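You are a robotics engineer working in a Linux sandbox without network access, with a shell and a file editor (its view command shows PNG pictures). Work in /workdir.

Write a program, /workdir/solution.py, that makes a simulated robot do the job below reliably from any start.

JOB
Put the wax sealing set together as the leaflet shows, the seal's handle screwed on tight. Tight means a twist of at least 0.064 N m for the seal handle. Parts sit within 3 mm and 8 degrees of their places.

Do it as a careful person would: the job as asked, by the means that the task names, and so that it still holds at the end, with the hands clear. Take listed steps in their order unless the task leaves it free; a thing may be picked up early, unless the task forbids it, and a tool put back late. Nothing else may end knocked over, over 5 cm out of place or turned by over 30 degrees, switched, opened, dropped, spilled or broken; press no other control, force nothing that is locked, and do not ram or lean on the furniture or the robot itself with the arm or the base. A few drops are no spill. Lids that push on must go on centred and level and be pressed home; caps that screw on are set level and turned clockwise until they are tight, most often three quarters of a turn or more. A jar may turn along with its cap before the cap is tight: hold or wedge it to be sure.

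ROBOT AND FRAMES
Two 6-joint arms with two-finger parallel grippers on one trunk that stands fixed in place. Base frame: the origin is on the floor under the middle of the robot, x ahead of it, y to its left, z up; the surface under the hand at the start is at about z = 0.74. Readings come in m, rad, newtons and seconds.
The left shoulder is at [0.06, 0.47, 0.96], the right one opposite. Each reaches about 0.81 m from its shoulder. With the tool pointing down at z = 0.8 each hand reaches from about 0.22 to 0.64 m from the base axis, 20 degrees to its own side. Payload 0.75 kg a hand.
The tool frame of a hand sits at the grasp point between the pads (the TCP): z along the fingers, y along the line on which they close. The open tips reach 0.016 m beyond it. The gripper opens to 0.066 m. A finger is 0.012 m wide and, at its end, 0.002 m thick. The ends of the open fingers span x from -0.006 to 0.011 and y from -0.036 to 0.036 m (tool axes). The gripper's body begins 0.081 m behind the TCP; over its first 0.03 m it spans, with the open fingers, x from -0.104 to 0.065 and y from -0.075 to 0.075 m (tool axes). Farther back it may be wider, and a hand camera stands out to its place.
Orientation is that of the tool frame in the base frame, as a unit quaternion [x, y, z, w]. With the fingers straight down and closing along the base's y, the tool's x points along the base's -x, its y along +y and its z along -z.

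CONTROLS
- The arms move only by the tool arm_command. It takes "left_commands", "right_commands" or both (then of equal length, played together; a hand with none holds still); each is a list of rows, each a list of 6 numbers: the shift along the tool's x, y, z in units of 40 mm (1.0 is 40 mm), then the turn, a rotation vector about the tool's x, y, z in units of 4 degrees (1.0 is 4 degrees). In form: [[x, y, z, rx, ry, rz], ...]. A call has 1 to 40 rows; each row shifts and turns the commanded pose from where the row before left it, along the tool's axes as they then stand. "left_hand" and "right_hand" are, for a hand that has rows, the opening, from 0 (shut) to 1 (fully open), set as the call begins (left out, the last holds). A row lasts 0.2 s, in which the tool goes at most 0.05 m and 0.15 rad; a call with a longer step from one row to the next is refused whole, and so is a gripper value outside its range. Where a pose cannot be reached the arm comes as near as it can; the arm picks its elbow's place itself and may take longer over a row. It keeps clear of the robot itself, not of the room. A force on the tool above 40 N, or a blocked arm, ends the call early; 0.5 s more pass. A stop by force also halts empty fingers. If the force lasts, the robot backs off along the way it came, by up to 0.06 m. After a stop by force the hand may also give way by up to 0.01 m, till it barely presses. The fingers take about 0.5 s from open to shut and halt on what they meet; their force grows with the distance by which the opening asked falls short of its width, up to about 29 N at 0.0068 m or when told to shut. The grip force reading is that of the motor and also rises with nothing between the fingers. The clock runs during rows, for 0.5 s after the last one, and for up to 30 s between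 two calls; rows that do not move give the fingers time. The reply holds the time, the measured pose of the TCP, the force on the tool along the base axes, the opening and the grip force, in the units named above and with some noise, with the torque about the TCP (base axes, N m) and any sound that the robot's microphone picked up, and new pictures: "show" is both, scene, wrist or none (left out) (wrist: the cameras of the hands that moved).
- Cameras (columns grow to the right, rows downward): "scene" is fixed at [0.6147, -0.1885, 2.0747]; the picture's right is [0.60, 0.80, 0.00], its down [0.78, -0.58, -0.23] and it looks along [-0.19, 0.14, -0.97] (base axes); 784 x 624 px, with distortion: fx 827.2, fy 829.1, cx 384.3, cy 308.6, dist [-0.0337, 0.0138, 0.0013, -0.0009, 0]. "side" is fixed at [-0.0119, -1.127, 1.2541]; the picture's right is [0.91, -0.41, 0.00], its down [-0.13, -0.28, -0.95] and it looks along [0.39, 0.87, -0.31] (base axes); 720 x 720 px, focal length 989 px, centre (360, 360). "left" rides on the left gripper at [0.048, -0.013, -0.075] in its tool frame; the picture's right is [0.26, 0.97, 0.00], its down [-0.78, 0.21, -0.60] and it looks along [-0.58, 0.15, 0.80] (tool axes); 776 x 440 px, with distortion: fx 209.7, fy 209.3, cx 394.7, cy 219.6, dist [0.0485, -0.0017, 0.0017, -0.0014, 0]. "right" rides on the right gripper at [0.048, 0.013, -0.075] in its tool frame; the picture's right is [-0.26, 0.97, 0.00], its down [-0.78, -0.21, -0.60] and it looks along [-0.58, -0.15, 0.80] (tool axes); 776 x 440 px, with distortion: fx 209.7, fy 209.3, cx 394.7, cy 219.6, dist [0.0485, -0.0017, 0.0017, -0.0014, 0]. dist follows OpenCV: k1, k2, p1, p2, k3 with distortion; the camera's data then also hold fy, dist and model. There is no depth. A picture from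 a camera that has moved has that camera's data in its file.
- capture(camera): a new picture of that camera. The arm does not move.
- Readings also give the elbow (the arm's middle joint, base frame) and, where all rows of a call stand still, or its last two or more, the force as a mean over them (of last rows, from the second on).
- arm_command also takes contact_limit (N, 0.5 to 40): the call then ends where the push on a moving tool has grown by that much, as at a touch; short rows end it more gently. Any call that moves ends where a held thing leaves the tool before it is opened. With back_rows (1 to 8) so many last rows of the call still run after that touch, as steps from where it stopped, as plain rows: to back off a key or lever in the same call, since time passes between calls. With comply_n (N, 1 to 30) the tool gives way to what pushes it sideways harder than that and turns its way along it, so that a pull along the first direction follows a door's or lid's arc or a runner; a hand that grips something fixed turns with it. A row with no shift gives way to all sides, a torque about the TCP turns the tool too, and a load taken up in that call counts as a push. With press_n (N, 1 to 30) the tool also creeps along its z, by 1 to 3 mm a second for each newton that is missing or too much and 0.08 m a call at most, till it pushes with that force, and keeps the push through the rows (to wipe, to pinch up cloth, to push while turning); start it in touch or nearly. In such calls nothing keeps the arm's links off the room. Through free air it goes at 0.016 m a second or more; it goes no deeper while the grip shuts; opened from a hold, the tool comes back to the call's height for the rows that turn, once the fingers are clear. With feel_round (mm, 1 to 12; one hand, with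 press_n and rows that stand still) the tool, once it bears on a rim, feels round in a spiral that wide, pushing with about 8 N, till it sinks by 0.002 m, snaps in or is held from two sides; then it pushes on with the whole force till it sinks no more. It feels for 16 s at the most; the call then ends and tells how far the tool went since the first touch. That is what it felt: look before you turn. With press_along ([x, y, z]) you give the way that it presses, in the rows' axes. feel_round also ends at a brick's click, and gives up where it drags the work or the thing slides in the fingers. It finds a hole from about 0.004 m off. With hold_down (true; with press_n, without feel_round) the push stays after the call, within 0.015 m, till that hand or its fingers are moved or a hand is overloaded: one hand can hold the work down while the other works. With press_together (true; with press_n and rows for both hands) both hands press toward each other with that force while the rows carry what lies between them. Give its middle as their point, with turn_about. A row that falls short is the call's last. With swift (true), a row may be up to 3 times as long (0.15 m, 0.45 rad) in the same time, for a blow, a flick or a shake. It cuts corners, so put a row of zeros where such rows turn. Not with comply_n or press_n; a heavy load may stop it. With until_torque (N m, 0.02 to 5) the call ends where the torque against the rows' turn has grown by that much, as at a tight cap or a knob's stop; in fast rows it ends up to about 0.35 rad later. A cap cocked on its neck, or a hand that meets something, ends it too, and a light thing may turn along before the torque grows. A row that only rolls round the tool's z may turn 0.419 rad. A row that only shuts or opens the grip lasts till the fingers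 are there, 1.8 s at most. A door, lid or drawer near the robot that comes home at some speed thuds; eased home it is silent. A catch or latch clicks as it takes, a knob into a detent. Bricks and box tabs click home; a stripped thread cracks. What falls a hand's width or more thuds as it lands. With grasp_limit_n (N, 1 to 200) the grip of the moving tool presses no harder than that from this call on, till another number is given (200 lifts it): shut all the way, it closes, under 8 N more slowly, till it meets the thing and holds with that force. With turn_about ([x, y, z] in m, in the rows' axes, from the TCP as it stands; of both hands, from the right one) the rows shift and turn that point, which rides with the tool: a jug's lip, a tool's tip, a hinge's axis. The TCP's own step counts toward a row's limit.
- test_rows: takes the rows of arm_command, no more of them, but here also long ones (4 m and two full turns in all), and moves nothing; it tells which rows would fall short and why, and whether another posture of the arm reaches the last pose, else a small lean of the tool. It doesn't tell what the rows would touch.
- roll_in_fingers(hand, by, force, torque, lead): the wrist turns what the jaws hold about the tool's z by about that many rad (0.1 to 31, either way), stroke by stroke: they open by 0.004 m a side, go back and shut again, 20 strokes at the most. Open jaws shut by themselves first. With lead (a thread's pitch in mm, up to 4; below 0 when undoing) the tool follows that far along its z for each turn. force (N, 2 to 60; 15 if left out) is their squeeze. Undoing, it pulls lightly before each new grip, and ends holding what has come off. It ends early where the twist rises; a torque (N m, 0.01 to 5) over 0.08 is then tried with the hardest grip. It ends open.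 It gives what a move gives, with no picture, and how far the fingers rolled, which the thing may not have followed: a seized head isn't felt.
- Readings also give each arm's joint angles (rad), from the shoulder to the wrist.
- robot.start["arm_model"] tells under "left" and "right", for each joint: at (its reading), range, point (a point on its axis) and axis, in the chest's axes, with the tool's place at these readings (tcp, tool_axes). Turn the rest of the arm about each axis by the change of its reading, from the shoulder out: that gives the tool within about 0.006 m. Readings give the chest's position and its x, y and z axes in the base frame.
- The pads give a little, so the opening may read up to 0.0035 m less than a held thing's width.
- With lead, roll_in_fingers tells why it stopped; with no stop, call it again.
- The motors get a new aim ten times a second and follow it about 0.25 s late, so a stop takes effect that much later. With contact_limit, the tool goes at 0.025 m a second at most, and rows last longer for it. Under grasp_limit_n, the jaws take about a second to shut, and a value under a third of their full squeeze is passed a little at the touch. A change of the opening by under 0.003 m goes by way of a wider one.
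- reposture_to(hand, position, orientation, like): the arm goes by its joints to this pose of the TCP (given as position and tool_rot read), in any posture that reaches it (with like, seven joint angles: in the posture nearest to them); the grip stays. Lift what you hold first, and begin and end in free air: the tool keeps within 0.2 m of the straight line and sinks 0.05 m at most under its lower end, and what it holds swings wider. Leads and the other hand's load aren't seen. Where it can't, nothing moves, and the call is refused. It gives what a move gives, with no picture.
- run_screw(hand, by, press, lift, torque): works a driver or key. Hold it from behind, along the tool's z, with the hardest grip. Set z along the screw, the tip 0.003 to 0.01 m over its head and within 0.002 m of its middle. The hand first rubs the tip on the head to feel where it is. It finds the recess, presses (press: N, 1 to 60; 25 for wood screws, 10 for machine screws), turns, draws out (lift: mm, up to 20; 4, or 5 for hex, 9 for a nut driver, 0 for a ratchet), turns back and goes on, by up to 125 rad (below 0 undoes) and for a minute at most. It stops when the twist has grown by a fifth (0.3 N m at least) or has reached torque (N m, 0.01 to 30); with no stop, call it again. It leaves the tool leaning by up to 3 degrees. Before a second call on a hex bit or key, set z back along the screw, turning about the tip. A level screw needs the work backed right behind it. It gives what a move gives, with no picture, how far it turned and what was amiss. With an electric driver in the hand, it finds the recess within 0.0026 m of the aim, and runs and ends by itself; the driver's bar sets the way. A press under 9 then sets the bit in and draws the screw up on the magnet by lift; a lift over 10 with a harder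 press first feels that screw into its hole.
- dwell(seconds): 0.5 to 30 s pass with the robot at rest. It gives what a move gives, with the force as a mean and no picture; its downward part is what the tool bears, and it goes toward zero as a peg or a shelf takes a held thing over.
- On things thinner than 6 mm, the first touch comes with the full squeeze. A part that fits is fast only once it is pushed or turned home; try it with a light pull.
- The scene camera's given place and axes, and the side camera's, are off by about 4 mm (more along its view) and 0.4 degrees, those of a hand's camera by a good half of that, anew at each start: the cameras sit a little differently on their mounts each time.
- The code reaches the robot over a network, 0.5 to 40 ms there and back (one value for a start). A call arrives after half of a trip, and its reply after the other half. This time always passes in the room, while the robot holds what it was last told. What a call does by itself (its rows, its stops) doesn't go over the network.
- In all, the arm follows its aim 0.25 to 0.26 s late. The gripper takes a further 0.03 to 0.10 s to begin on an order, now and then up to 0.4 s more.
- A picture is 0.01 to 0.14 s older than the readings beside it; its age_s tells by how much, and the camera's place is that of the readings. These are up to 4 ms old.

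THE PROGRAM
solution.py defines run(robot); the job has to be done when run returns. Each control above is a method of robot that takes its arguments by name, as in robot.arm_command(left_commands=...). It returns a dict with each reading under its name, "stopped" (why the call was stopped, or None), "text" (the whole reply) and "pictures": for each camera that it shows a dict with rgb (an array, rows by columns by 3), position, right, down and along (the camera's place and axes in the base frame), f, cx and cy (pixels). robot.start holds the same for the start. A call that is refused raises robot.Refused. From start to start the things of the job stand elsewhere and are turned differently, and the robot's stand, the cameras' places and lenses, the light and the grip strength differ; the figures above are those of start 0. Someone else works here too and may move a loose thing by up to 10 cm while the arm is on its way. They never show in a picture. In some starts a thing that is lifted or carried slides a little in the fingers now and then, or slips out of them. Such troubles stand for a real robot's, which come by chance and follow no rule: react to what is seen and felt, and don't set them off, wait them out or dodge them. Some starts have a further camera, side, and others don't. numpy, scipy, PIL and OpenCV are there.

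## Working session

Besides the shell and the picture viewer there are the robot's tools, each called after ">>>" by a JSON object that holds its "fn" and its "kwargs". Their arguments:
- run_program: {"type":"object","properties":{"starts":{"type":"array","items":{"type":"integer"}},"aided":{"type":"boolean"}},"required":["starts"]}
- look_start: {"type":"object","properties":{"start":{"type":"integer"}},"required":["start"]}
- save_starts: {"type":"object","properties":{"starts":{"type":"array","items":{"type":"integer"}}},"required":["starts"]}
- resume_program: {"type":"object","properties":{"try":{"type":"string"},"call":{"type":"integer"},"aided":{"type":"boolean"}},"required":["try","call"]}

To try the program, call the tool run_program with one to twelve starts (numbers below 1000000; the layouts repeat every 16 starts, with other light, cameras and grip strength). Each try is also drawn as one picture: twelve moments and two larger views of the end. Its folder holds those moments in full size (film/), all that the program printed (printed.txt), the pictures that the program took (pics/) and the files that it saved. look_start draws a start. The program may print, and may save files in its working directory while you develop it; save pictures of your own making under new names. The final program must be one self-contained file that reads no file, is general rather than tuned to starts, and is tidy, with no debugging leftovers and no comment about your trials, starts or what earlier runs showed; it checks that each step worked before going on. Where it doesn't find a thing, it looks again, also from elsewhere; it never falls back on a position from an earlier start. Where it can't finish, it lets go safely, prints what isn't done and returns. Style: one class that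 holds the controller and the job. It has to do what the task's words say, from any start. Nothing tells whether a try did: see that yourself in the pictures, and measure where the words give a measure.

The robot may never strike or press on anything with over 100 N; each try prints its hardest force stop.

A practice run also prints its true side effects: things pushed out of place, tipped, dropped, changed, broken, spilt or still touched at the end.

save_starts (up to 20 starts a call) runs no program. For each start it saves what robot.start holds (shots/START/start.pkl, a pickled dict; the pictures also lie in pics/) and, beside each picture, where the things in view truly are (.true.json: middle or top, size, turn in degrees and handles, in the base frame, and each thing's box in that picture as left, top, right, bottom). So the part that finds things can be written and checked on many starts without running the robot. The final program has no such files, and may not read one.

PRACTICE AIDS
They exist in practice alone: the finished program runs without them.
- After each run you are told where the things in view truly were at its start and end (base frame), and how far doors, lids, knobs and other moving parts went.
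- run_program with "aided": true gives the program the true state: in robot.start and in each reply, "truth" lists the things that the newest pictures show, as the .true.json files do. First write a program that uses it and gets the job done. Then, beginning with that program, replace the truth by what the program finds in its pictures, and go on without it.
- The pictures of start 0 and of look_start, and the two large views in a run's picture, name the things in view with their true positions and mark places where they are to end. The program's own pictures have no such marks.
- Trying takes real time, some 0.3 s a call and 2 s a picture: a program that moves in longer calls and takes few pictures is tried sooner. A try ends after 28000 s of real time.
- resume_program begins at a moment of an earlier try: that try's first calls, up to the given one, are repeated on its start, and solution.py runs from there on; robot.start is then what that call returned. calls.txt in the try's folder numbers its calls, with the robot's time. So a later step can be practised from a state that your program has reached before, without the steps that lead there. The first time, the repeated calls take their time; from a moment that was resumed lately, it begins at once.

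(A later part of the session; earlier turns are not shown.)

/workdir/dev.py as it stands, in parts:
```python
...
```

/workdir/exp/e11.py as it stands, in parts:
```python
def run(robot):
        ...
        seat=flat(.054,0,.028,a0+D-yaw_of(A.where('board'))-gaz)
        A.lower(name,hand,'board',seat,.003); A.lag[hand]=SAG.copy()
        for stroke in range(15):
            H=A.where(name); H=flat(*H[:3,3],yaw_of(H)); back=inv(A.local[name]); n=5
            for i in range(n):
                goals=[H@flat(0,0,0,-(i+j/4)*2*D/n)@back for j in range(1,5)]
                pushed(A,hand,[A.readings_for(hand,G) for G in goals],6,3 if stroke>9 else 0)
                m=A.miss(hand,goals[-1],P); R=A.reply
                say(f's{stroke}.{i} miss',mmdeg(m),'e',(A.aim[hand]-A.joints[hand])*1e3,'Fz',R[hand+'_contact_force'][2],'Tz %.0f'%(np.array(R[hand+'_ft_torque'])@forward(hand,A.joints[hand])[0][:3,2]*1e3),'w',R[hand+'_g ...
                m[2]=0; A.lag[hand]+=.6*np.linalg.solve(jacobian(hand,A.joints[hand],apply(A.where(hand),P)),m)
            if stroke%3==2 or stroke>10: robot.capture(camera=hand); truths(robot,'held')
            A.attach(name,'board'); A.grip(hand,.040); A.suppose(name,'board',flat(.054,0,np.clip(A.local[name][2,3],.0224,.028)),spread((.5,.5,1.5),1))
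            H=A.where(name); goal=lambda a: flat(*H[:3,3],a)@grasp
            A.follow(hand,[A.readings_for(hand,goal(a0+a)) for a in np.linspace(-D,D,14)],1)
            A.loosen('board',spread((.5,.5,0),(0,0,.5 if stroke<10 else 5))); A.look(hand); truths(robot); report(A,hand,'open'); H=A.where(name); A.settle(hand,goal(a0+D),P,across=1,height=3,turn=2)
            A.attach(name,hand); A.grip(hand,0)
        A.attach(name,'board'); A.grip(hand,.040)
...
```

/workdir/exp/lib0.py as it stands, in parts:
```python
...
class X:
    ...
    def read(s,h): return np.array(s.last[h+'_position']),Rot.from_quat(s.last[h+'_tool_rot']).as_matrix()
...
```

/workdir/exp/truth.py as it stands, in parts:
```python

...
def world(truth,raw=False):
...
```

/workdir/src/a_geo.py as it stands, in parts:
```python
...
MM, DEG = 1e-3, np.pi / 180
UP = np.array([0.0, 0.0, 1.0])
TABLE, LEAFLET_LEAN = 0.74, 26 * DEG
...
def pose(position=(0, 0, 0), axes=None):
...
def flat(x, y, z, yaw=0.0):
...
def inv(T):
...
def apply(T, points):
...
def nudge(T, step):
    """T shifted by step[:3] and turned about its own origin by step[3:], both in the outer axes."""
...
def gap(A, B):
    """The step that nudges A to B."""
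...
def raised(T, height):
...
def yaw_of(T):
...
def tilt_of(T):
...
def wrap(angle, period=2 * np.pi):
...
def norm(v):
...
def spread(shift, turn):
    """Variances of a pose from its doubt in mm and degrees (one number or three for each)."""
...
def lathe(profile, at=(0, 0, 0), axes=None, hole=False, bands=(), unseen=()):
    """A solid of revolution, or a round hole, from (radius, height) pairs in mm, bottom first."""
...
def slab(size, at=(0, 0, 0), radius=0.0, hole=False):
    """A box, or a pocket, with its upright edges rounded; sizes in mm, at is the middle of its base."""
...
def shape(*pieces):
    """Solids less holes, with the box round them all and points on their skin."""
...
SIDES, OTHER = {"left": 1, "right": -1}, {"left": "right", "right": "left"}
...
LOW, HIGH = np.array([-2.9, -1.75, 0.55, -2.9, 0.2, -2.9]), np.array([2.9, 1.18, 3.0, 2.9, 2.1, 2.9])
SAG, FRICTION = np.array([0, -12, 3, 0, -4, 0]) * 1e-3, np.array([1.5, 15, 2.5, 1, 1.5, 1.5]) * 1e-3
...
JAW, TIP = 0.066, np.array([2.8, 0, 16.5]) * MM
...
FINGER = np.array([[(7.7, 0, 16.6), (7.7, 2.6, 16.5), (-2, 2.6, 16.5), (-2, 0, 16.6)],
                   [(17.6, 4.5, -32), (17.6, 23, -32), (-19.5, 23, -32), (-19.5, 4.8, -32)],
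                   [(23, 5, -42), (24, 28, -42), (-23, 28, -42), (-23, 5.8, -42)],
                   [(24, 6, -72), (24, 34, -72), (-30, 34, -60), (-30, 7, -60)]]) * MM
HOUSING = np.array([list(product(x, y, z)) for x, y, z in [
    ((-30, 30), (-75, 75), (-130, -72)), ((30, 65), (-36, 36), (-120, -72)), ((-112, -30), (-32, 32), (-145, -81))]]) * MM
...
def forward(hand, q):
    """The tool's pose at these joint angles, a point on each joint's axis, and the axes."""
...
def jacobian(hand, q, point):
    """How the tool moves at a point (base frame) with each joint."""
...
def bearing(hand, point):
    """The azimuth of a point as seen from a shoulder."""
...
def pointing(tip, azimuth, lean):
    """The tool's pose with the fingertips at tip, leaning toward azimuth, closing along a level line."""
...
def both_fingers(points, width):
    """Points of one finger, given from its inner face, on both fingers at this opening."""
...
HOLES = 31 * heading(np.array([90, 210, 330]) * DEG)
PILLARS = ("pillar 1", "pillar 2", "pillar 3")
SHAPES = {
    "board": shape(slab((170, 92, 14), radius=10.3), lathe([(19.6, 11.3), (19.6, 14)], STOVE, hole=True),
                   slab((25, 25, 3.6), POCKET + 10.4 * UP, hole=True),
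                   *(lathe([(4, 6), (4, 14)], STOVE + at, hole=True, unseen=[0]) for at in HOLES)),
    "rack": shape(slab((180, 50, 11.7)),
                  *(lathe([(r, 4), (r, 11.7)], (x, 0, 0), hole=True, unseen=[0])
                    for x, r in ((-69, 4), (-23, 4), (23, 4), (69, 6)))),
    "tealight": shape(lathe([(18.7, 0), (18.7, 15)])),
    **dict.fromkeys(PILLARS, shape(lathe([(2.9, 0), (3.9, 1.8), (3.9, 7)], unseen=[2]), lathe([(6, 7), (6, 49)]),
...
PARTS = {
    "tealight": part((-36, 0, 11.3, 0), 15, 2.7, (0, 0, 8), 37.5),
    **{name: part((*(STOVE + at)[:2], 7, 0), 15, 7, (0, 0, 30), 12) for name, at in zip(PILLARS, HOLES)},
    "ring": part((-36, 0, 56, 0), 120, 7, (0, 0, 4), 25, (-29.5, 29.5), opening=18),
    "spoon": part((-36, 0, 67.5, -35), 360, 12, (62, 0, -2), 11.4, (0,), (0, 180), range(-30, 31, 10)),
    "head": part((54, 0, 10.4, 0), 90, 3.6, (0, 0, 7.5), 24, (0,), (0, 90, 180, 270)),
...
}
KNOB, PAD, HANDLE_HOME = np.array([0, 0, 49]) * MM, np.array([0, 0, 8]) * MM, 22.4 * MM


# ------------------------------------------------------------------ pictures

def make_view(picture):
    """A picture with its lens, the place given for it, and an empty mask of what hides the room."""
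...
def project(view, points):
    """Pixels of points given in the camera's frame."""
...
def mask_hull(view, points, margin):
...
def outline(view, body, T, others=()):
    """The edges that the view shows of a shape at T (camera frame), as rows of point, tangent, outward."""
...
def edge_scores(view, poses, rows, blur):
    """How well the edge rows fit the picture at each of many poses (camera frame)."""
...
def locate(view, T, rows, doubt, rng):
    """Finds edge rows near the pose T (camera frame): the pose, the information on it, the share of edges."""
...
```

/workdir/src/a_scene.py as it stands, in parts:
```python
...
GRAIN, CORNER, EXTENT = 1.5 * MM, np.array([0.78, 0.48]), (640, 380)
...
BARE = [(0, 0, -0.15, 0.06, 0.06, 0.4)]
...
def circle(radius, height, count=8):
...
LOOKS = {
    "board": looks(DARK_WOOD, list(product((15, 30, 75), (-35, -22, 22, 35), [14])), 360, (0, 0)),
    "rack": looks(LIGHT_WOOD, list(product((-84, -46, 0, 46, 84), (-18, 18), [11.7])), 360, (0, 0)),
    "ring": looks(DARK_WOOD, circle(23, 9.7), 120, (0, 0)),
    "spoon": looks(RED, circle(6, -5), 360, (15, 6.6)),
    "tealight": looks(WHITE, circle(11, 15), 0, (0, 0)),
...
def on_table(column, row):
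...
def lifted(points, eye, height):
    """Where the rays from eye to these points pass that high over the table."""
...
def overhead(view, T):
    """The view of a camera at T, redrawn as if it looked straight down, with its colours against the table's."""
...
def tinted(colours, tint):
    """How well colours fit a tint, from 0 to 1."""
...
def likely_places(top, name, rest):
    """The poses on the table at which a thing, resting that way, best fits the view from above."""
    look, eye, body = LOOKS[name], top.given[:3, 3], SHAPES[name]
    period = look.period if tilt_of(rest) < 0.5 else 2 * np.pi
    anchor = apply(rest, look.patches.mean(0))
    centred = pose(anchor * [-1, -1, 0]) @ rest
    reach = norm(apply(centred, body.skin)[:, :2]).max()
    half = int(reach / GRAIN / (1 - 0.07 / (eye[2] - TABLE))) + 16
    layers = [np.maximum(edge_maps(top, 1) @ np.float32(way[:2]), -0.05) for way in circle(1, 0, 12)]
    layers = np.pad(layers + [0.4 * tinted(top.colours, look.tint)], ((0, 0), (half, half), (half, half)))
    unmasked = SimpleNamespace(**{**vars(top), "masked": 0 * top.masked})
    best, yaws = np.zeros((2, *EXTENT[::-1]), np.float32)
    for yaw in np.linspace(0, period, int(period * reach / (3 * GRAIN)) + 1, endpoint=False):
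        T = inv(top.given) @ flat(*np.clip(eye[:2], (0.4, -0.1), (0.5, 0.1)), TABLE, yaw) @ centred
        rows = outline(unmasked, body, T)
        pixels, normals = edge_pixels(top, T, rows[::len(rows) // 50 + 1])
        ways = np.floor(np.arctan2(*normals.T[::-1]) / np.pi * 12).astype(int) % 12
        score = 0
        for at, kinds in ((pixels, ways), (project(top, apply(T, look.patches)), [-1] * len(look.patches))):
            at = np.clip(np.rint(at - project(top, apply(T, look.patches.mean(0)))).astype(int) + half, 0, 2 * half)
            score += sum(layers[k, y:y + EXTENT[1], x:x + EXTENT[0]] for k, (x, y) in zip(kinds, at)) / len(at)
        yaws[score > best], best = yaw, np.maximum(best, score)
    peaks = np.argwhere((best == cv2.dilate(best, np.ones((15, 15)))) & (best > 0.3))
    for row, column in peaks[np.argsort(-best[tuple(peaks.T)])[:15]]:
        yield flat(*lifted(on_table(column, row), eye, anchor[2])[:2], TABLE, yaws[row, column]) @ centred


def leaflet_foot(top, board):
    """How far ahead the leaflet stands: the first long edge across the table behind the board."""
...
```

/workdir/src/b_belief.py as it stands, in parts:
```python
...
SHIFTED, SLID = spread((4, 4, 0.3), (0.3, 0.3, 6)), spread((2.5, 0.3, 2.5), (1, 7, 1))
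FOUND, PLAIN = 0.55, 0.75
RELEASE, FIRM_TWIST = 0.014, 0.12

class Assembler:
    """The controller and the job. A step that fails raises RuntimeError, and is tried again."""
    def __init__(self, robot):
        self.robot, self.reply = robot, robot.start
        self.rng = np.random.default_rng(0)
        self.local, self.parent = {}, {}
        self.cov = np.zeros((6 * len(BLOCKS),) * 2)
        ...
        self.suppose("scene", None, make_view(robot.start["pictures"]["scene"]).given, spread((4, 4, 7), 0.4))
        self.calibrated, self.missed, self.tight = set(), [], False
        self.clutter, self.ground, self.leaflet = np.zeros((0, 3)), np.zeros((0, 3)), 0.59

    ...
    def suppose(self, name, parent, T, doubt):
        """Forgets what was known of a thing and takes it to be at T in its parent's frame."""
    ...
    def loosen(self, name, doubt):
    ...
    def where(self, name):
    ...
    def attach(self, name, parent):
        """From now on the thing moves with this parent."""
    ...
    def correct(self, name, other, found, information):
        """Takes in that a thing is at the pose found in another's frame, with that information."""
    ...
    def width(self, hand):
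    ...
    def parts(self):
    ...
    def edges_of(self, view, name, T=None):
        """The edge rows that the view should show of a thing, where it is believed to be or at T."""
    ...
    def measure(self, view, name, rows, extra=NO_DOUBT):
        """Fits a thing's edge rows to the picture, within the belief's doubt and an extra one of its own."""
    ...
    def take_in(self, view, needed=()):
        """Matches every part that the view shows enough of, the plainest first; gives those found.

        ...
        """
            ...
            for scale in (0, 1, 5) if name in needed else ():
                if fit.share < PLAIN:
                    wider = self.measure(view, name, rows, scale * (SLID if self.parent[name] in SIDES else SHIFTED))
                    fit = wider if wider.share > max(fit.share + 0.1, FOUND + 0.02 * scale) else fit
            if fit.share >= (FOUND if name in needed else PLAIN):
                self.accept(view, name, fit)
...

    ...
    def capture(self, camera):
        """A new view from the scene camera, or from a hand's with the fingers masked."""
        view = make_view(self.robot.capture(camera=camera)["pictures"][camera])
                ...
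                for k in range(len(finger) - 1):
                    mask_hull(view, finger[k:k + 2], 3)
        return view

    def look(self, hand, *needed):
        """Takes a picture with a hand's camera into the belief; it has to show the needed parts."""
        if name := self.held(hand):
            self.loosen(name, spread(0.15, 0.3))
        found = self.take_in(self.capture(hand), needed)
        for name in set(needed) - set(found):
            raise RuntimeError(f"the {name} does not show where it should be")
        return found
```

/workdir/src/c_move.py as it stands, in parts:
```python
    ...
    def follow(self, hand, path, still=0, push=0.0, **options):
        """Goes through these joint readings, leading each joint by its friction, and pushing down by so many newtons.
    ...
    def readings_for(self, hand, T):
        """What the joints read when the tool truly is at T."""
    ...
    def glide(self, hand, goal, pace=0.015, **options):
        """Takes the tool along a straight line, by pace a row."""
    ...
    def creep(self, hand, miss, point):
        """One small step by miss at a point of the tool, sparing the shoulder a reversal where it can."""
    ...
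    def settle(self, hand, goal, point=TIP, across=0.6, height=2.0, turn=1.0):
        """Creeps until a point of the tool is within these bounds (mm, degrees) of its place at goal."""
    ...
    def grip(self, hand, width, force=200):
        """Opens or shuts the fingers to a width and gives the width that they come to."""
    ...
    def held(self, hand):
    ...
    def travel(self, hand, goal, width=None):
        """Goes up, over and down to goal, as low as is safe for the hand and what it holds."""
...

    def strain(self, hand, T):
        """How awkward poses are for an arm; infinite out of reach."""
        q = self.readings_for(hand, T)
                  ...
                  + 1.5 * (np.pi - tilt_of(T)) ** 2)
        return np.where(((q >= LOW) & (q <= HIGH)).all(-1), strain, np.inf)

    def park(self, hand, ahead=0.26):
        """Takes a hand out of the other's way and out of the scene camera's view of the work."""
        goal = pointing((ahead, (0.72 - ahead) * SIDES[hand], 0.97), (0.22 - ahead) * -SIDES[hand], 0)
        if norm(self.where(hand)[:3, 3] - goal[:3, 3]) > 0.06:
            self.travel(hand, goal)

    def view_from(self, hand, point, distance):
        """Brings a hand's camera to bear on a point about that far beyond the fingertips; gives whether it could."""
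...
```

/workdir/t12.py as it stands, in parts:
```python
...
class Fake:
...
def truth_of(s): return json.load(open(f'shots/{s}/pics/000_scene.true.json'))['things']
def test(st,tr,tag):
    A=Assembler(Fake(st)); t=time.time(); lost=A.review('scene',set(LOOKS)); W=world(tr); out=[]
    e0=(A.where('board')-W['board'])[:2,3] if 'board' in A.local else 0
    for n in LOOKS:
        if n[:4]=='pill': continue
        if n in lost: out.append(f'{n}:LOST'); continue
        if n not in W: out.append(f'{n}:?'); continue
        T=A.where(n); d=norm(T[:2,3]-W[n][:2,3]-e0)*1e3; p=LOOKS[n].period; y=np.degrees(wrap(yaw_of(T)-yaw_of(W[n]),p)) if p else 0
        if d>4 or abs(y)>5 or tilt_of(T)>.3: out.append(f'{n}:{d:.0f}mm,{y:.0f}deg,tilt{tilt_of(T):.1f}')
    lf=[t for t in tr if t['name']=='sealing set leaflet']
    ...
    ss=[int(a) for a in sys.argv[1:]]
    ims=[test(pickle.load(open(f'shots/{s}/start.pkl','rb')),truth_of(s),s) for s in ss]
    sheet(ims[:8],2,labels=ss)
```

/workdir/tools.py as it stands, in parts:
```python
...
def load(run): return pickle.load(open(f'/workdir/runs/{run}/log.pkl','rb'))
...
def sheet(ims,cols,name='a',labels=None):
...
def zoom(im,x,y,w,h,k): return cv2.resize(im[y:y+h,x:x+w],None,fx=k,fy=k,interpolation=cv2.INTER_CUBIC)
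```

View /workdir/v/a.png

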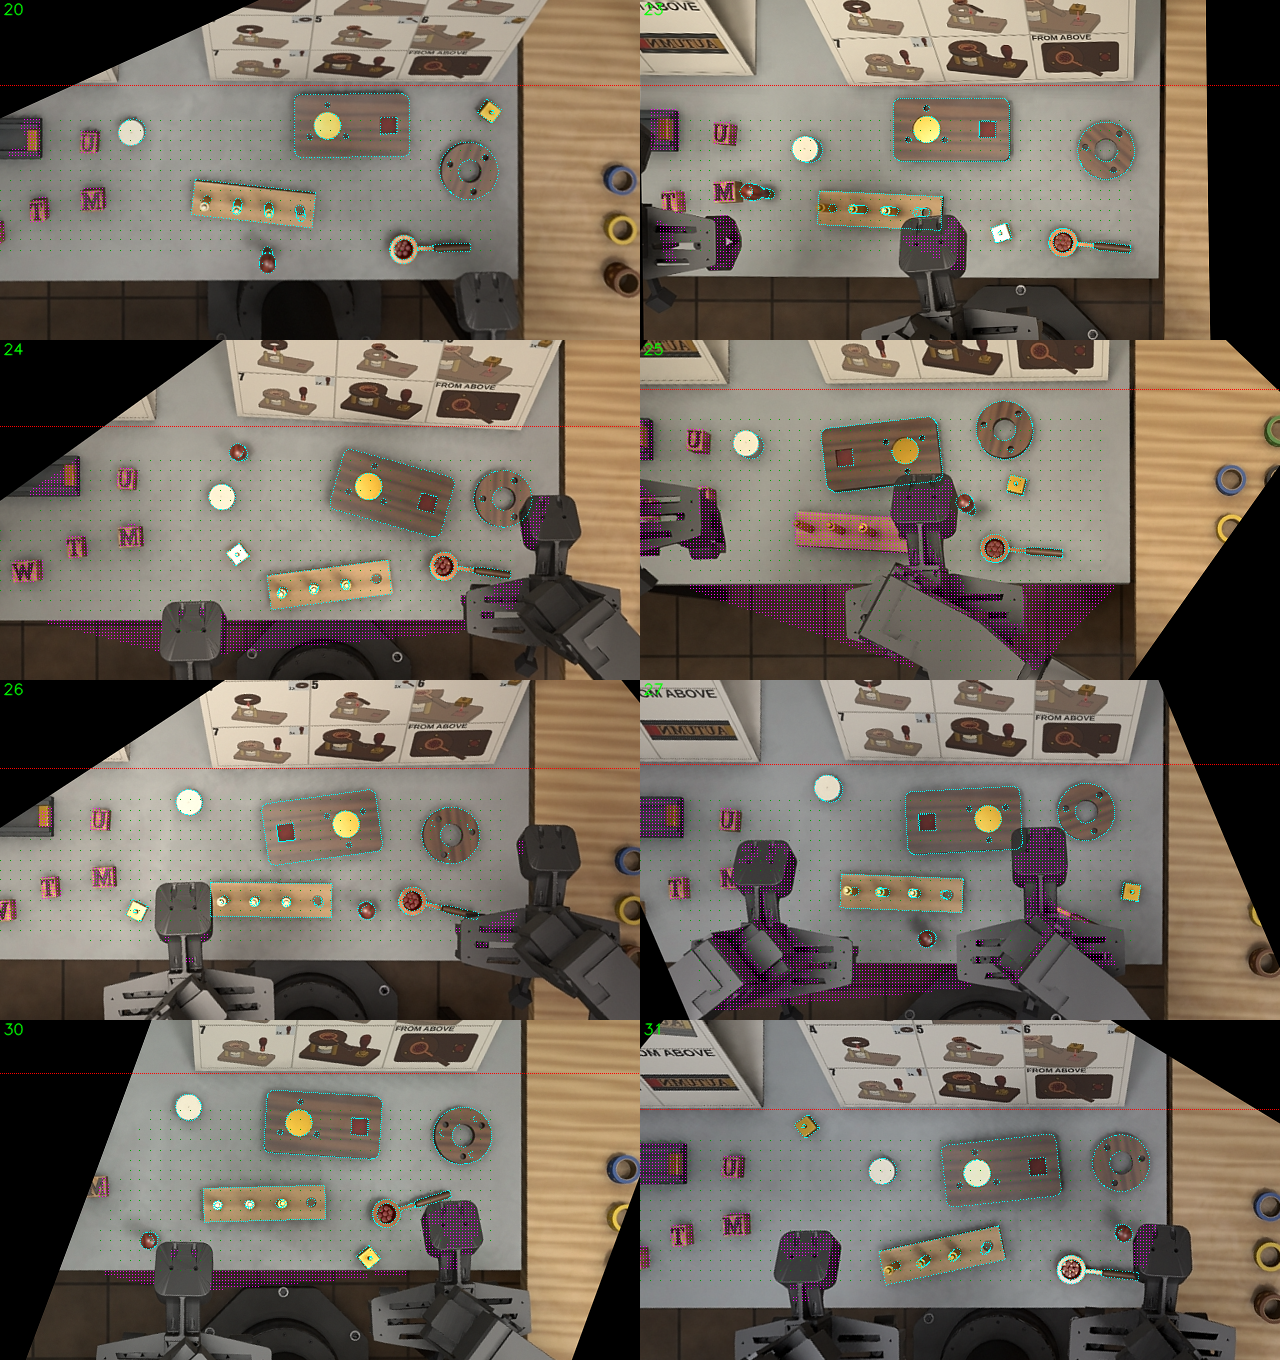

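```bash
cd /workdir; export OMP_NUM_THREADS=1 OPENBLAS_NUM_THREADS=1; python - <<'EOF'
def sub(path,a,b,n=1):
    s=open(path).read(); assert s.count(a)>=1,(path,a); open(path,'w').write(s.replace(a,b))
sub('src/a_scene.py','rows[::len(rows) // 50 + 1]','rows[::len(rows) // 150 + 1]')
sub('src/a_geo.py','''    "rack": shape(slab((180, 50, 11.7)),
                  *(lathe([(r, 4), (r, 11.7)], (x, 0, 0), hole=True, unseen=[0])
                    for x, r in ((-69, 4), (-23, 4), (23, 4), (69, 6)))),
''','''    "rack": shape(slab((180, 50, 11.7))),
''')
sub('src/a_geo.py','''PILLARS = (''','''RACK_HOLES = np.array([pose((x * MM, 0, 4.7 * MM)) for x in (-69, -23, 23, 69)])
PILLARS = (''')
sub('src/a_scene.py',"(-18, 18), [11.7])), 360,","(-18, 18), [11.7])), 180,")
sub('src/a_geo.py','''KNOB, PAD, HANDLE_HOME''','''UNDER = {"ring": PILLARS, "spoon": ("ring",), "handle": ("head",)}
KNOB, PAD, HANDLE_HOME''')
sub('src/b_belief.py','''        self.calibrated, self.missed, self.tight = set(), [], False
''','''        self.calibrated, self.aligned, self.lost, self.missed = set(), set(), set(SHAPES), []
        self.tight = self.inspected = False
''')
sub('src/b_belief.py','''                if fit.share < PLAIN:
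                    wider = self.measure(view, name, rows, scale * (SLID if self.parent[name] in SIDES else SHIFTED))
                    fit = wider if wider.share > max(fit.share + 0.1, FOUND + 0.02 * scale) else fit
''','''                if fit.share < (0.9 if scale == 1 else PLAIN):
                    wider = self.measure(view, name, rows, scale * (SLID if self.parent[name] in SIDES else SHIFTED))
                    fit = wider if wider.share > max(fit.share + 0.08, FOUND + 0.02 * scale) else fit
''')
sub('src/b_belief.py','''        """A new view from the scene camera, or from a hand's with the fingers masked."""''','''        """A new view from the scene camera with the arms masked, or from a hand's with its fingers masked."""''')
sub('src/b_belief.py','''                    mask_hull(view, finger[k:k + 2], 3)
        return view
''','''                    mask_hull(view, finger[k:k + 2], 3)
        for hand in SIDES if camera == "scene" else ():
            back, joints = inv(self.where(camera)), forward(hand, self.joints[hand])[1]
            for box in [*HOUSING, *both_fingers(FINGER, self.width(hand))]:
                mask_hull(view, apply(back @ self.where(hand), box), 7)
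            for link in (joints[1:3], joints[2:4], np.array([joints[4], apply(self.where(hand), -0.13 * UP)])):
                mask_hull(view, apply(back, link), 42)
        return view
''')
sub('src/b_belief.py','''        for name in set(needed) - set(found):
            raise RuntimeError(f"the {name} does not show where it should be")
        return found
''','''        if missing := set(needed) - set(found):
            self.lost |= missing
            self.missed += [(name, self.where(name)[:2, 3]) for name in missing]
            raise RuntimeError("not where it should be: " + ", ".join(sorted(missing)))
        return found
''')
EOF
cat > src/d_find.py <<'EOF'

    # -------------------------------------------------------------- finding things

    def riders(self, name):
        return [other for other in self.parts() if self.parent[other] == name]

    def fit_at(self, view, name, T):
        """Fits a thing that rests near T to the picture; None if too little of it would show."""
        back = inv(self.where(view.camera))
        turn, rows = np.kron(np.eye(2), back[:3, :3]), self.edges_of(view, name, T)
        if len(rows) >= 12:
            return locate(view, back @ T, rows, turn @ spread((2, 2, 0.1), (0.1, 0.1, 3)) @ turn.T, self.rng)

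    def rate(self, view, top, name, T):
        """How well a thing at T fits the picture by its edges and its colour, from 0 to 1."""
        fit = self.fit_at(view, name, T)
        if fit is None or fit.share < FOUND:
            return 0.0
        T, look = self.where(view.camera) @ fit.pose, LOOKS[name]
        pixels = np.rint(project(top, apply(inv(top.given) @ T, look.patches))).astype(int)
        column, row = np.clip(pixels, 0, np.array(EXTENT) - 1).T
        doubts = sum(other == name and norm(at - T[:2, 3]) < 0.015 for other, at in self.missed)
        doubts += 2 * any(SHAPES[other] is SHAPES[name] and norm(self.where(other)[:2, 3] - T[:2, 3]) < 0.012
                          for other in set(self.parts()) - self.lost - {name})
        return fit.share ** 2 * np.sqrt(tinted(top.colours[row, column], look.tint).mean()) * 0.6 ** doubts

    def resting_places(self, top, name):
        """Where a thing may be, as parent, pose there and doubt: on the table, on the board or rack, or in a hole."""
        holders = [holder for holder in ("board", "rack") if holder not in self.lost and name in PARTS]
        for rest in LOOKS[name].rests:
            for T in likely_places(top, name, rest):
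                middle = apply(T, LOOKS[name].patches.mean(0))
                doubt = spread((2, 2, 0.1), (0.05, 0.05, 3)) + (tilt_of(rest) > DEG) * spread(0.5, 1)
                for holder in holders:
                    body, at = SHAPES[holder], apply(inv(self.where(holder)), middle)
                    if (np.abs(at[:2]) < body.high[:2]).all():
                        eye, height = top.given[:3, 3], body.high[2] - MM
                        T = nudge(T, np.r_[(eye - middle) * height / (eye - middle)[2], 0, 0, 0])
                        doubt = spread(3, 7)
                if middle[0] < self.leaflet or name == "board":
                    yield None, T, doubt
                if name == "board":
                    yield None, T @ flat(0, 0, 0, np.pi), doubt

    def spot(self, view, top, name):
        """Seeks a thing anywhere on the table and takes it into the belief; gives whether it is found."""
        holes = [("rack", hole, spread(0.4, 0.7)) for hole in RACK_HOLES if name in PILLARS and "rack" not in self.lost]
        if self.parent.get(name) == "board":
            holes.append(("board", self.local[name], spread(1, 2)))
        merit = 0.3 if name in self.lost else max(0.3, 1.3 * self.rate(view, top, name, self.where(name)))
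        for places in (holes, self.resting_places(top, name)):
            rated = [(self.rate(view, top, name, self.where(place[0]) @ place[1]), *place) for place in places]
            score, parent, T, doubt = max(rated, key=lambda place: place[0], default=[0] * 4)
            if score > merit:
                fit = self.fit_at(view, name, self.where(parent) @ T)
                self.suppose(name, parent, T, doubt + (parent is None) * spread((30, 30, 0), (0, 0, 20)))
                if fit and parent is None:
                    self.correct(name, view.camera, fit.pose, fit.information)
                    self.loosen(name, 0.3 * doubt)
                return True
        return False

    def map_table(self, top):
        """Notes the other things on the table, and the table's own extent."""
        points = on_table(*np.meshgrid(*map(np.arange, EXTENT)))
        bare = (tinted(cv2.blur(top.colours, (3, 3)), BARE) > 0.3) & (points[..., 0] < self.leaflet - 0.004)
        bare = cv2.morphologyEx(np.uint8(bare & (top.masked == 0)), cv2.MORPH_OPEN, np.ones((5, 5)))
        regions = cv2.findContours(bare, cv2.RETR_EXTERNAL, cv2.CHAIN_APPROX_SIMPLE)[0]
        table = cv2.fillConvexPoly(0 * bare, cv2.convexHull(max(regions, key=cv2.contourArea)), 1)
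        inside = cv2.distanceTransform(table, cv2.DIST_L2, 3) * GRAIN
        for name in set(self.parts()) - self.lost:
            mask_hull(top, apply(inv(top.given) @ self.where(name), SHAPES[name].skin), 4)
        other = np.uint8((inside > 0.01) & (bare == 0) & (top.masked == 0))
        other = cv2.morphologyEx(other, cv2.MORPH_OPEN, np.ones((5, 5)))
        self.clutter = lifted(points[::3, ::3][other[::3, ::3] > 0], top.given[:3, 3], 0.024)
        self.ground = points[::10, ::10][inside[::10, ::10] > 0.035]

    def review(self, camera):
        """Checks the loose things against a new picture and seeks those that are lost or have moved."""
        view = self.capture(camera)
        seen = self.take_in(view)
        top = overhead(view, self.where(view.camera))
        for name in LOOKS:
            moved = (camera == "scene" and name not in seen and self.parent.get(name, name) is None
                     and len(self.edges_of(view, name)) > 20)
            if (name in self.lost or moved) and self.spot(view, top, name):
                self.lost.discard(name)
                if name == "board" and camera == "scene" and not len(self.ground):
                    self.leaflet = leaflet_foot(top, self.where(name))
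        if camera == "scene" and "board" not in self.lost and not any(map(self.held, SIDES)):
            self.map_table(top)

    def survey(self):
        """Finds the things on the table: with the scene camera, then with the arms elsewhere, then from the hands."""
        for ahead in (0.26, 0.12):
            for hand in SIDES:
                self.park(hand, ahead)
            self.review("scene")
            if not self.lost:
                return
        for hand, y in product(SIDES, (0.05, 0.25)):
            if self.lost and self.view_from(hand, np.array([0.45, y * SIDES[hand], TABLE]), 0.18):
                self.review(hand)
        if self.lost:
            raise RuntimeError("cannot find: " + ", ".join(sorted(self.lost)))

    def align(self, hand):
        """Learns an arm's errors from what its camera shows of the board and the rack."""
        seen = []
        for name, distance in [("board", 0.13), ("rack", 0.1), ("board", 0.18), ("rack", 0.16)]:
            if len(seen) < 2 and self.view_from(hand, self.where(name)[:3, 3], distance):
                seen += {name} & set(self.look(hand))
        if not seen:
            raise RuntimeError(f"the {hand} hand's camera does not find the board")
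        self.aligned.add(hand)
EOF
cat > src/e_hand.py <<'EOF'

    # -------------------------------------------------------------- taking and putting

    def plan(self, name, start, ends):
        """The easiest hand, grasp and end for taking a part from start (None: as it is held) to one of the ends."""
        kind, obstacles, cramps = PARTS[name], self.obstacles(name), {}
        hands, grasps = ([self.parent[name]], inv(self.local[name])[None]) if start is None else (SIDES, kind.grasps)

        def cramp(T, width):
            key = (np.round(T, 3) + 0).tobytes(), width
            if key not in cramps:
                room = self.room(T, width, obstacles)
                cramps[key] = np.inf if room < -2.5 * MM else max(0, 1 - room / (2 * MM)) ** 2
            return cramps[key]

        best = SimpleNamespace(cost=np.inf)
        for hand in hands:
            costs = self.strain(hand, ends[:, None] @ grasps, 0.06 * (start is not None))
            if start is not None:
                costs = costs + self.strain(hand, start @ grasps, 0.06)
            for end, grasp in zip(*np.unravel_index(np.argsort(costs, None), costs.shape)):
                cost = costs[end, grasp]
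                if cost >= best.cost:
                    break
                if start is not None:
                    cost += cramp(start @ grasps[grasp], kind.opening)
                if cost < best.cost:
                    cost += cramp(ends[end] @ grasps[grasp], kind.width + RELEASE)
                if cost < best.cost:
                    best = SimpleNamespace(cost=cost, hand=hand, grasp=grasps[grasp], end=end)
        return best

    def plan_stopover(self, name, start):
        """The easiest plan by way of a place on the bare table, where the part is set down and taken anew."""
        look, turns = LOOKS[name], inv(PARTS[name].seats[0]) @ PARTS[name].seats
        others, ground = cKDTree(self.obstacles(name)[:, :2]), cKDTree(self.ground[:, :2])
        middle = self.ground[np.abs(self.ground[:, 1]) < 0.25]
        best, tried = SimpleNamespace(cost=np.inf), 0
        for point in self.rng.permutation(np.repeat(middle, 4, 0)):
            place = flat(*point, self.rng.uniform(0, 2 * np.pi)) @ look.rests[0]
            skin = apply(place, SHAPES[name].skin)[:, :2]
            if tried < 30 + 150 / len(turns) and others.query(skin)[0].min() > 0.02 and ground.query(skin)[0].max() < 0.025:
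                tried += 1
                plan = self.plan(name, start, place @ turns)
                if plan.cost < best.cost:
                    plan.place = place @ turns[plan.end]
                    plan.cost += min(50, self.plan(name, place, self.where("board") @ PARTS[name].seats).cost)
                    best = min(best, plan, key=lambda plan: plan.cost)
        return best

    def holds(self, hand, name):
        return abs(self.width(hand) + MM - PARTS[name].width) < 0.005

    def take(self, name, hand, grasp):
        """Picks a part up, and checks by the fingers' width and a picture that the hand has it."""
        def goal(height=0.0):
            return raised(self.where(name) @ grasp, height)

        over = apply(self.where(name), SHAPES[name].skin)[:, 2].max() - apply(goal(), TIP)[2]
        self.park(OTHER[hand])
        self.travel(hand, goal(over + 0.03), JAW)
        self.loosen(name, spread((0.5, 0.5, 0), (0, 0, 10 if name == "ring" else 1)))
        self.look(hand, name)
        self.glide(hand, goal(over + 0.008), still=1, **{hand + "_hand": PARTS[name].opening / JAW})
        self.look(hand, name)
        self.glide(hand, goal(0.004), 0.006)
        self.look(hand)
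        self.settle(hand, goal(), across=0.8, height=1.3)
        self.attach(name, hand)
        self.grip(hand, 0)
        self.local[name][1, 3] -= apply(self.local[name] @ grasp, TIP)[1]
        self.loosen(name, spread(1, 2.5))
        if not self.holds(hand, name):
            raise RuntimeError(f"the fingers have missed the {name}")
        self.glide(hand, raised(self.where(hand), 0.02), 0.006)
        self.look(hand, name)

    def offset_under(self, name):
        """How far the tops of the parts that carry this one stand off their places on the board."""
        tops = [apply(self.local[other], SHAPES[other].high * UP) - PARTS[other].seats[0, :3, 3]
                for other in UNDER.get(name, ())]
        return np.mean(tops or [0 * UP], 0) * [1, 1, 0]

    def sink(self, hand, goal, point, entry, across):
        """Lowers a held part in small steps, only while it is in line, until it is down or something bears it."""
        owed, free = 0.0, self.lag[hand].copy()
        for _ in range(18):
            miss = self.miss(hand, goal, point)
            height = -miss[2]
            if height < -0.7 * MM:
                break
            lined = norm(miss[:2]) < across * MM or height < entry - 1.5 * MM
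            miss = 0.7 * miss
            miss[2] = -2.2 * MM if lined else min(0, entry + 2 * MM - height)
            self.creep(hand, miss, point)
            went = height + self.miss(hand, goal, point)[2]
            owed = max(0, owed - miss[2] - went) * (1 if went < MM else 0.5)
            if owed < 2 * MM:
                free = self.lag[hand].copy()
            if owed > 9 * MM or (went < 0.3 * MM and owed > 3 * MM and self.reply[hand + "_contact_force"][2] > 7):
                break
        self.lag[hand] = free

    def put(self, name, parent, seat):
        """Sets the held part on a seat in the parent's frame, trying again where it catches, and lets go."""
        hand, needed = self.parent[name], {name, parent or name}
        entry, across = (PARTS[name].entry, 0.6) if parent else (0.0, 3)
        aside = 0 * UP

        def goal(height=0.0):
            shift = aside + self.offset_under(name) if parent else aside
            return raised(self.where(parent) @ pose(shift) @ seat, height) @ inv(self.local[name])

        self.park(OTHER[hand])
        self.travel(hand, goal(entry + 0.018))
        self.loosen(name, spread(0.5, 1.5))
        self.look(hand, *needed)
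        for aside in np.r_[np.zeros((2, 3)), circle(0.8 * MM, 0, 4)]:
            self.glide(hand, goal(entry + 0.008), 0.005)
            self.look(hand, *needed)
            self.settle(hand, goal(entry + 0.003), self.local[name][:3, 3], across)
            self.look(hand, *needed)
            self.sink(hand, goal(), self.local[name][:3, 3], entry, across)
            self.loosen(name, spread(0.5, 1))
            self.look(hand, *needed)
            if not parent or -self.miss(hand, goal(), self.local[name][:3, 3])[2] < max(1.5 * MM, entry / 3):
                break
            self.loosen(name, spread(0.3, 0.7))
        self.let_go(name, parent)

    def let_go(self, name, parent):
        """Releases a part, lifts the hand off it and looks how it has come to rest."""
        hand = self.parent[name]
        self.follow(hand, [self.joints[hand]])
        self.attach(name, parent)
        self.grip(hand, self.width(hand) + RELEASE)
        self.loosen(name, spread(1, 2))
        self.lift_clear(hand, name)
        self.look(hand, name)

    def lift_clear(self, hand, name):
        top = apply(self.where(name), SHAPES[name].skin)[:, 2].max()
        self.lag[hand] = SAG.copy()
        self.glide(hand, raised(self.where(hand), max(0.02, top + 0.015 - apply(self.where(hand), TIP)[2])), 0.008, still=1)

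    def set_down(self, name):
        """Puts a held part on the bare table."""
        plan = self.plan_stopover(name, None)
        if plan.cost == np.inf:
            raise RuntimeError(f"there is no place to set the {name} down")
        self.put(name, None, plan.place)
EOF
cat > src/f_job.py <<'EOF'

    # -------------------------------------------------------------- screwing

    def plan_strokes(self):
        """The hand, its grasp and its azimuths, in clockwise order, for the widest stroke about the handle."""
        at, obstacles, options = self.where("handle")[:3, 3], self.obstacles("handle"), []
        for hand, lean in product(SIDES, np.arange(0, 56, 5) * DEG):
            grasp = pointing(KNOB, 0, lean) @ pose(TIP - PAD)
            azimuths = bearing(hand, at) + np.arange(90, -91, -5) * DEG
            poses = np.array([flat(*at, azimuth) @ grasp for azimuth in azimuths])
            free = (self.strain(hand, poses, 0.17) < np.inf) & [self.room(T, STROKE_OPENING, obstacles) > 0 for T in poses]
            for run in np.split(azimuths[free], np.flatnonzero(np.diff(np.flatnonzero(free)) > 1) + 1):
                options.append((len(run) * (np.cos(lean) - 0.3), hand, grasp, run))
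        _, hand, grasp, azimuths = max(options, key=lambda option: option[0])
        if len(azimuths) < 7:
            raise RuntimeError("no hand can turn the handle")
        return hand, grasp, azimuths

    def stroke(self, hand, steps):
        """Grips the handle and turns it clockwise by steps of 5 degrees, pressing down; gives whether it is firm."""
        stride = 1 if self.local["handle"][2, 3] < HANDLE_HOME + 0.9 * MM else 3
        start, axis = self.where(hand), pose(self.where("handle")[:3, 3])
        self.grip(hand, 0)
        if not self.holds(hand, "handle"):
            raise RuntimeError("the fingers have missed the handle")
        firm = 0
        for first in range(0, steps, stride):
            goals = [axis @ flat(0, 0, 0, -5 * DEG * (k + 1)) @ inv(axis) @ start
                     for k in range(first, min(first + stride, steps))]
            self.follow(hand, self.readings_for(hand, np.array(goals)), push=6)
            T = self.where(hand)
            miss = self.miss(hand, goals[-1], PAD) * [1, 1, 0, 1, 1, 1]
            self.lag[hand] += 0.6 * np.linalg.solve(jacobian(hand, self.joints[hand], apply(T, PAD)), miss)
            twist = (self.reply[hand + "_ft_torque"] @ forward(hand, self.joints[hand])[0][:3, 2] + ROLL_FRICTION) / T[2, 2]
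            firm = firm + 1 if twist >= FIRM_TWIST else 0
            if firm == 2:
                break
        self.grip(hand, STROKE_OPENING)
        return firm == 2

    def screw(self):
        """Turns the handle down stroke by stroke, until two strokes in a row find it firm on the head."""
        hand, grasp, azimuths = self.plan_strokes()
        first, firm, turned = self.local["handle"][2, 3], 0, 0.0

        def goal(azimuth):
            return flat(*self.where("handle")[:3, 3], azimuth) @ grasp

        self.park(OTHER[hand])
        self.travel(hand, raised(goal(azimuths[0]), 0.04), STROKE_OPENING)
        self.look(hand, "handle", "board")
        self.glide(hand, raised(goal(azimuths[0]), 0.003), 0.006)
        while turned < 14 * np.pi:
            self.look(hand, "handle", "board")
            height = self.local["handle"][2, 3]
            if not self.seated("handle") or not self.seated("head"):
                raise RuntimeError("the seal has left its place")
            if firm >= 2 and height < HANDLE_HOME + 0.7 * MM:
                self.tight = True
                break
            ahead = azimuths[len(azimuths) // 4 if firm else 0:]
            self.settle(hand, goal(ahead[0]), PAD, across=1, height=3, turn=2)
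            firm = firm + 1 if self.stroke(hand, len(ahead) - 1) else 0
            turned += ahead[0] - ahead[-1]
            self.loosen("handle", spread((0.4, 0.4, 1), 0.5))
            self.loosen("board", spread((1.5, 1.5, 0), (0, 0, 3)))
            now = np.argmin([norm(gap(self.where(hand), goal(azimuth))[3:]) for azimuth in azimuths])
            back = np.linspace(azimuths[now], azimuths[len(azimuths) // 4 if firm else 0], now // 2 + 2)
            self.follow(hand, [self.readings_for(hand, goal(azimuth)) for azimuth in back], 1)
        self.lift_clear(hand, "handle")
        if not self.tight:
            raise RuntimeError("the handle does not get tight")

    # -------------------------------------------------------------- the job

    def seated(self, name):
        """Whether a part is believed to sit in its place on the board."""
        if name in self.lost or self.parent[name] != "board":
            return False
        kind = PARTS[name]
        off = inv(kind.seats[0]) @ self.local[name]
        lowest = HANDLE_HOME - kind.seats[0, 2, 3] if name == "handle" else 0
        return (norm(off[:2, 3]) < 2.7 * MM and lowest - 3 * MM < off[2, 3] < 1.8 * MM and tilt_of(off) < 5 * DEG
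                and (kind.turns < 20 * DEG or abs(wrap(yaw_of(off), kind.turns)) < 6 * DEG))

    def undone(self):
        """The parts that are not in their places, in the leaflet's order; the farthest pillar goes first."""
        if "board" not in self.local:
            return list(PARTS)
        board = self.where("board")
        pillars = sorted(PILLARS, key=lambda name: -(board @ PARTS[name].seats[0])[0, 3])
        return [name for name in ("tealight", *pillars, "ring", "spoon", "head", "handle") if not self.seated(name)]

    def fit(self, name):
        """Brings a part to its place on the board, or a stage nearer where no hand can do that in one go."""
        seats = PARTS[name].seats
        if self.parent[name] not in SIDES:
            plan = self.plan(name, self.where(name), self.where("board") @ seats)
            if plan.cost > 2.5 and (stopover := self.plan_stopover(name, self.where(name))).cost + 0.5 < plan.cost:
                self.take(name, stopover.hand, stopover.grasp)
                return self.put(name, None, stopover.place)
            if plan.cost == np.inf:
                raise RuntimeError(f"no hand can take the {name}")
            self.take(name, plan.hand, plan.grasp)
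        plan = self.plan(name, None, self.where("board") @ seats)
        if plan.cost == np.inf:
            return self.set_down(name)
        self.put(name, "board", seats[plan.end])
        if self.seated(name) and name != "handle":
            T = self.local[name]
            self.suppose(name, "board", flat(*T[:2, 3], seats[0, 2, 3], yaw_of(T)), spread((0.4, 0.4, 0.15), (0.6, 0.6, 1)))

    def inspect(self):
        """Looks the finished set over from both sides; every part has to show in its place."""
        unseen = set(PARTS)
        for name in PARTS:
            self.loosen(name, spread(0.5, 1))
        for hand in SIDES:
            if unseen and self.view_from(hand, raised(self.where("board"), 0.03)[:3, 3], 0.09):
                unseen -= set(self.look(hand, "board"))
        self.lost |= unseen - {"tealight"}
        self.inspected = not self.undone()

    def recover(self):
        """After a failed step: frees the hands of what they do not really hold, lifts them, and looks anew."""
        for hand in SIDES:
            self.lag[hand] = SAG.copy()
            if (name := self.held(hand)) and not self.holds(hand, name):
                self.attach(name, None)
                self.lost.add(name)
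            elif name:
                self.lost.discard(name)
            if not self.held(hand) and self.width(hand) < JAW - RELEASE:
                self.grip(hand, self.width(hand) + RELEASE)
            if (height := TABLE + 0.11 - apply(self.where(hand), TIP)[2]) > 0:
                self.glide(hand, raised(self.where(hand), height), 0.01)
        self.survey()

    def advance(self):
        """Does the next thing that the job needs."""
        undone = self.undone()
        if self.lost:
            self.survey()
        elif hands := [hand for hand in SIDES if hand not in self.aligned]:
            self.align(hands[0])
        elif spare := [name for name in map(self.held, SIDES) if name and name not in undone[:1]]:
            self.set_down(spare[0])
        elif undone:
            self.fit(undone[0])
        elif not self.tight:
            self.screw()
        else:
            self.inspect()

    def run(self):
        failed, failures = False, 0
        for _ in range(60):
            if self.inspected or failures > 12:
                break
            try:
                self.recover() if failed else self.advance()
                failed = False
            except (RuntimeError, self.robot.Refused) as trouble:
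                print("Step failed:", trouble)
                failed, failures = True, failures + 1
        self.finish()

    def finish(self):
        """Lets go of what is still held, takes the hands away and tells what is not done."""
        for hand in SIDES:
            try:
                if name := self.held(hand):
                    self.set_down(name)
                self.park(hand)
            except (RuntimeError, self.robot.Refused) as trouble:
                print(f"The {hand} hand could not withdraw:", trouble)
        undone = self.undone() + ["tightening the handle"] * (not self.tight)
        print("Not done: " + ", ".join(undone) if undone else "The set is together and the handle is tight.")


def run(robot):
    Assembler(robot).run()
EOF
python - <<'EOF'
def sub(path,a,b,n=1):
    s=open(path).read(); assert s.count(a)>=1,(path,a); open(path,'w').write(s.replace(a,b))
sub('src/b_belief.py','RELEASE, FIRM_TWIST = 0.014, 0.12','RELEASE, STROKE_OPENING = 0.014, 0.04\nFIRM_TWIST, ROLL_FRICTION = 0.12, 0.03')
sub('src/c_move.py','''    def strain(self, hand, T):
        """How awkward poses are for an arm; infinite out of reach."""''','''    def strain(self, hand, T, margin=0.0):
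        """How awkward poses are for an arm; infinite where a joint comes within margin of its bounds."""''')
sub('src/c_move.py','((q >= LOW) & (q <= HIGH))','((q >= LOW + margin) & (q <= HIGH - margin))')
sub('src/c_move.py','''        goal = pointing((ahead, (0.72 - ahead) * SIDES[hand], 0.97), (0.22 - ahead) * -SIDES[hand], 0)
''','''        tip = (0.38, 0.3 * SIDES[hand], 0.87) if self.held(hand) else (ahead, (0.72 - ahead) * SIDES[hand], 0.97)
        goal = pointing(tip, (ahead - 0.22) * SIDES[hand], 0)
''')
s=open('t12.py').read()
s=s.replace("lost=A.review('scene',set(LOOKS));","A.review('scene'); lost=A.lost;")
s=s.replace("        if n[:4]=='pill': continue\n","""        if n[:4]=='pill':
            if n in lost: out.append(f'{n}:LOST')
            elif A.parent[n]!='rack' or min([norm(A.where(n)[:2,3]-W[m][:2,3]-e0) for m in PILLARS if m in W])>.005: out.append(f'{n}:WRONG')
            continue
""").replace("-.068","-.097")
open('t12.py','w').write(s)
EOF
(timeout 550 python t12.py $(seq 0 17) > v/o1.txt 2>&1 &  timeout 550 python t12.py $(seq 18 35) > v/o2.txt 2>&1; wait); cat v/o1.txt v/o2.txt
```

```text
0 25.8s [-3. -2.] leaflet 0.595 [] spoon:2mm,8deg,tilt0.1 tealight:172mm,0deg,tilt0.0 pillar 3:WRONG
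1 23.7s [3. 7.] leaflet 0.574 0.598 ring:LOST tealight:LOST
2 20.7s 0.0 leaflet 0.590 [] board:LOST rack:10mm,-0deg,tilt0.0 ring:14mm,0deg,tilt0.0 spoon:LOST tealight:12mm,0deg,tilt0.0 handle:12mm,0deg,tilt0.0 head:LOST pillar 1:WRONG pillar 2:WRONG pillar 3:WRONG
3 22.2s [-2. -5.] leaflet 0.590 [] ring:LOST spoon:1mm,-8deg,tilt0.1 tealight:LOST head:LOST
4 22.9s [ 1. -5.] leaflet 0.590 [] handle:202mm,0deg,tilt0.0
5 22.7s [-1.  1.] leaflet 0.584 [] ring:LOST spoon:LOST
6 25.7s [-0.  1.] leaflet 0.593 [] head:LOST
7 25.8s [-4. -1.] leaflet 0.582 0.588 handle:439mm,0deg,tilt0.0
8 25.2s [-0.  4.] leaflet 0.585 [] ring:LOST
9 27.3s [-5. -0.] leaflet 0.636 [] handle:61mm,0deg,tilt0.0
10 24.3s [ 3. -6.] leaflet 0.588 [] tealight:LOST head:LOST
11 21.2s [-3.  2.] leaflet 0.590 0.6 ring:LOST head:LOST
12 22.7s [-1.  1.] leaflet 0.640 0.648 ring:LOST spoon:LOST
13 23.9s [-2. -4.] leaflet 0.643 [] ring:LOST spoon:LOST handle:264mm,0deg,tilt1.5 head:LOST
14 26.4s [ 8. -3.] leaflet 0.651 [] tealight:164mm,0deg,tilt0.0 handle:342mm,0deg,tilt0.0
15 26.1s [ 3. -0.] leaflet 0.599 [] head:LOST pillar 2:LOST pillar 3:LOST
16 25.3s [-5. -5.] leaflet 0.587 0.602 ring:LOST tealight:LOST
17 26.5s 0.0 leaflet 0.590 0.598 board:LOST spoon:LOST handle:LOST
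18 21.6s [-6.  7.] leaflet 0.580 0.598 board:0mm,-180deg,tilt0.0 ring:LOST handle:LOST head:LOST
19 23.7s [4. 4.] leaflet 0.599 [] ring:3mm,-7deg,tilt0.0 spoon:3mm,15deg,tilt0.1 tealight:LOST handle:398mm,0deg,tilt0.0
20 23.8s [-1.  8.] leaflet 0.589 0.599
21 21.9s [-2.  0.] leaflet 0.587 0.598 ring:LOST spoon:LOST
22 25.0s [1. 5.] leaflet 0.594 0.598 ring:2mm,-7deg,tilt0.0 head:LOST
23 25.4s [4. 7.] leaflet 0.591 [] head:LOST
24 26.3s [ 0. -2.] leaflet 0.590 0.593 ring:1mm,-11deg,tilt0.0 spoon:2mm,10deg,tilt0.1
25 30.4s [4. 0.] leaflet 0.646 [] rack:529mm,3deg,tilt0.0 handle:79mm,0deg,tilt0.0 pillar 1:LOST pillar 2:LOST pillar 3:LOST
26 26.4s [-2. -8.] leaflet 0.587 0.591 spoon:LOST head:LOST pillar 3:WRONG
27 26.7s [-4.  3.] leaflet 0.594 0.6 spoon:LOST
28 22.3s [ 8. -0.] leaflet 0.650 [] ring:1mm,-49deg,tilt0.0 spoon:LOST
29 23.2s [-1. -1.] leaflet 0.644 [] ring:LOST spoon:LOST
30 22.2s [-6.  3.] leaflet 0.639 0.648 ring:0mm,25deg,tilt0.0 spoon:1mm,-12deg,tilt0.1
31 23.2s [-11.  -3.] leaflet 0.586 0.599 handle:153mm,0deg,tilt0.0
32 25.9s [-2.  8.] leaflet 0.595 0.602 ring:LOST pillar 3:WRONG
33 24.2s [0. 2.] leaflet 0.591 0.598 ring:LOST spoon:LOST head:LOST
34 24.2s [10. -4.] leaflet 0.604 [] ring:LOST spoon:LOST head:LOST
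35 26.1s [-1. -7.] leaflet 0.590 [] ring:1mm,-43deg,tilt0.0 spoon:1mm,11deg,tilt0.1 pillar 2:LOST pillar 3:LOST
```

```bash
cd /workdir; export OMP_NUM_THREADS=1 OPENBLAS_NUM_THREADS=1; cat > t13.py <<'EOF'
from dev import *
from t12 import Fake,truth_of
ims=[]
for s in [30,26,20,24,31,27,25,23]:
    st=pickle.load(open(f'shots/{s}/start.pkl','rb')); A=Assembler(Fake(st)); W=world(truth_of(s))
    view=make_view(st['pictures']['scene']); view.camera='scene'
    T=W['ring']; back=inv(A.where('scene')); rows=A.edges_of(view,'ring',T)
    fit=locate(view,back@T,rows,spread(8,0.1),A.rng); T=A.where('scene')@fit.pose
    sc=[]
    for y in range(0,120,10):
        U=back@T@flat(0,0,0,y*DEG); r=outline(view,SHAPES['ring'],U); sc.append(edge_scores(view,U[None],r,1)[0])
    print(s,len(rows),np.array(sc))
    c=project(view,(back@T)[:3,3]).astype(int); k=5
    im=zoom(view.rgb,c[0]-32,c[1]-32,64,64,k); im2=im.copy()
    for p in project(view,apply(back@T,A.edges_of(view,'ring',T)[:,0])): cv2.circle(im2,tuple(np.int32((p-c+32.5)*k)),1,(0,255,255),-1)
    ims.append(im2)
sheet(ims,4)
EOF
python t13.py
```

```text
30 130 [0.74 0.7  0.71 0.69 0.69 0.71 0.7  0.7  0.7  0.71 0.71 0.69]
26 95 [0.7  0.66 0.66 0.65 0.64 0.65 0.65 0.65 0.65 0.65 0.66 0.64]
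20 97 [0.62 0.55 0.56 0.57 0.56 0.56 0.56 0.56 0.56 0.57 0.56 0.56]
24 98 [0.56 0.5  0.52 0.53 0.53 0.53 0.52 0.52 0.52 0.53 0.52 0.52]
31 95 [0.58 0.51 0.52 0.52 0.52 0.51 0.53 0.53 0.52 0.51 0.52 0.52]
27 126 [0.68 0.62 0.62 0.62 0.63 0.63 0.63 0.62 0.62 0.63 0.63 0.62]
25 129 [0.74 0.72 0.72 0.71 0.71 0.73 0.72 0.71 0.72 0.73 0.72 0.7 ]
23 126 [0.66 0.6  0.6  0.6  0.6  0.61 0.61 0.6  0.59 0.61 0.6  0.59]
```

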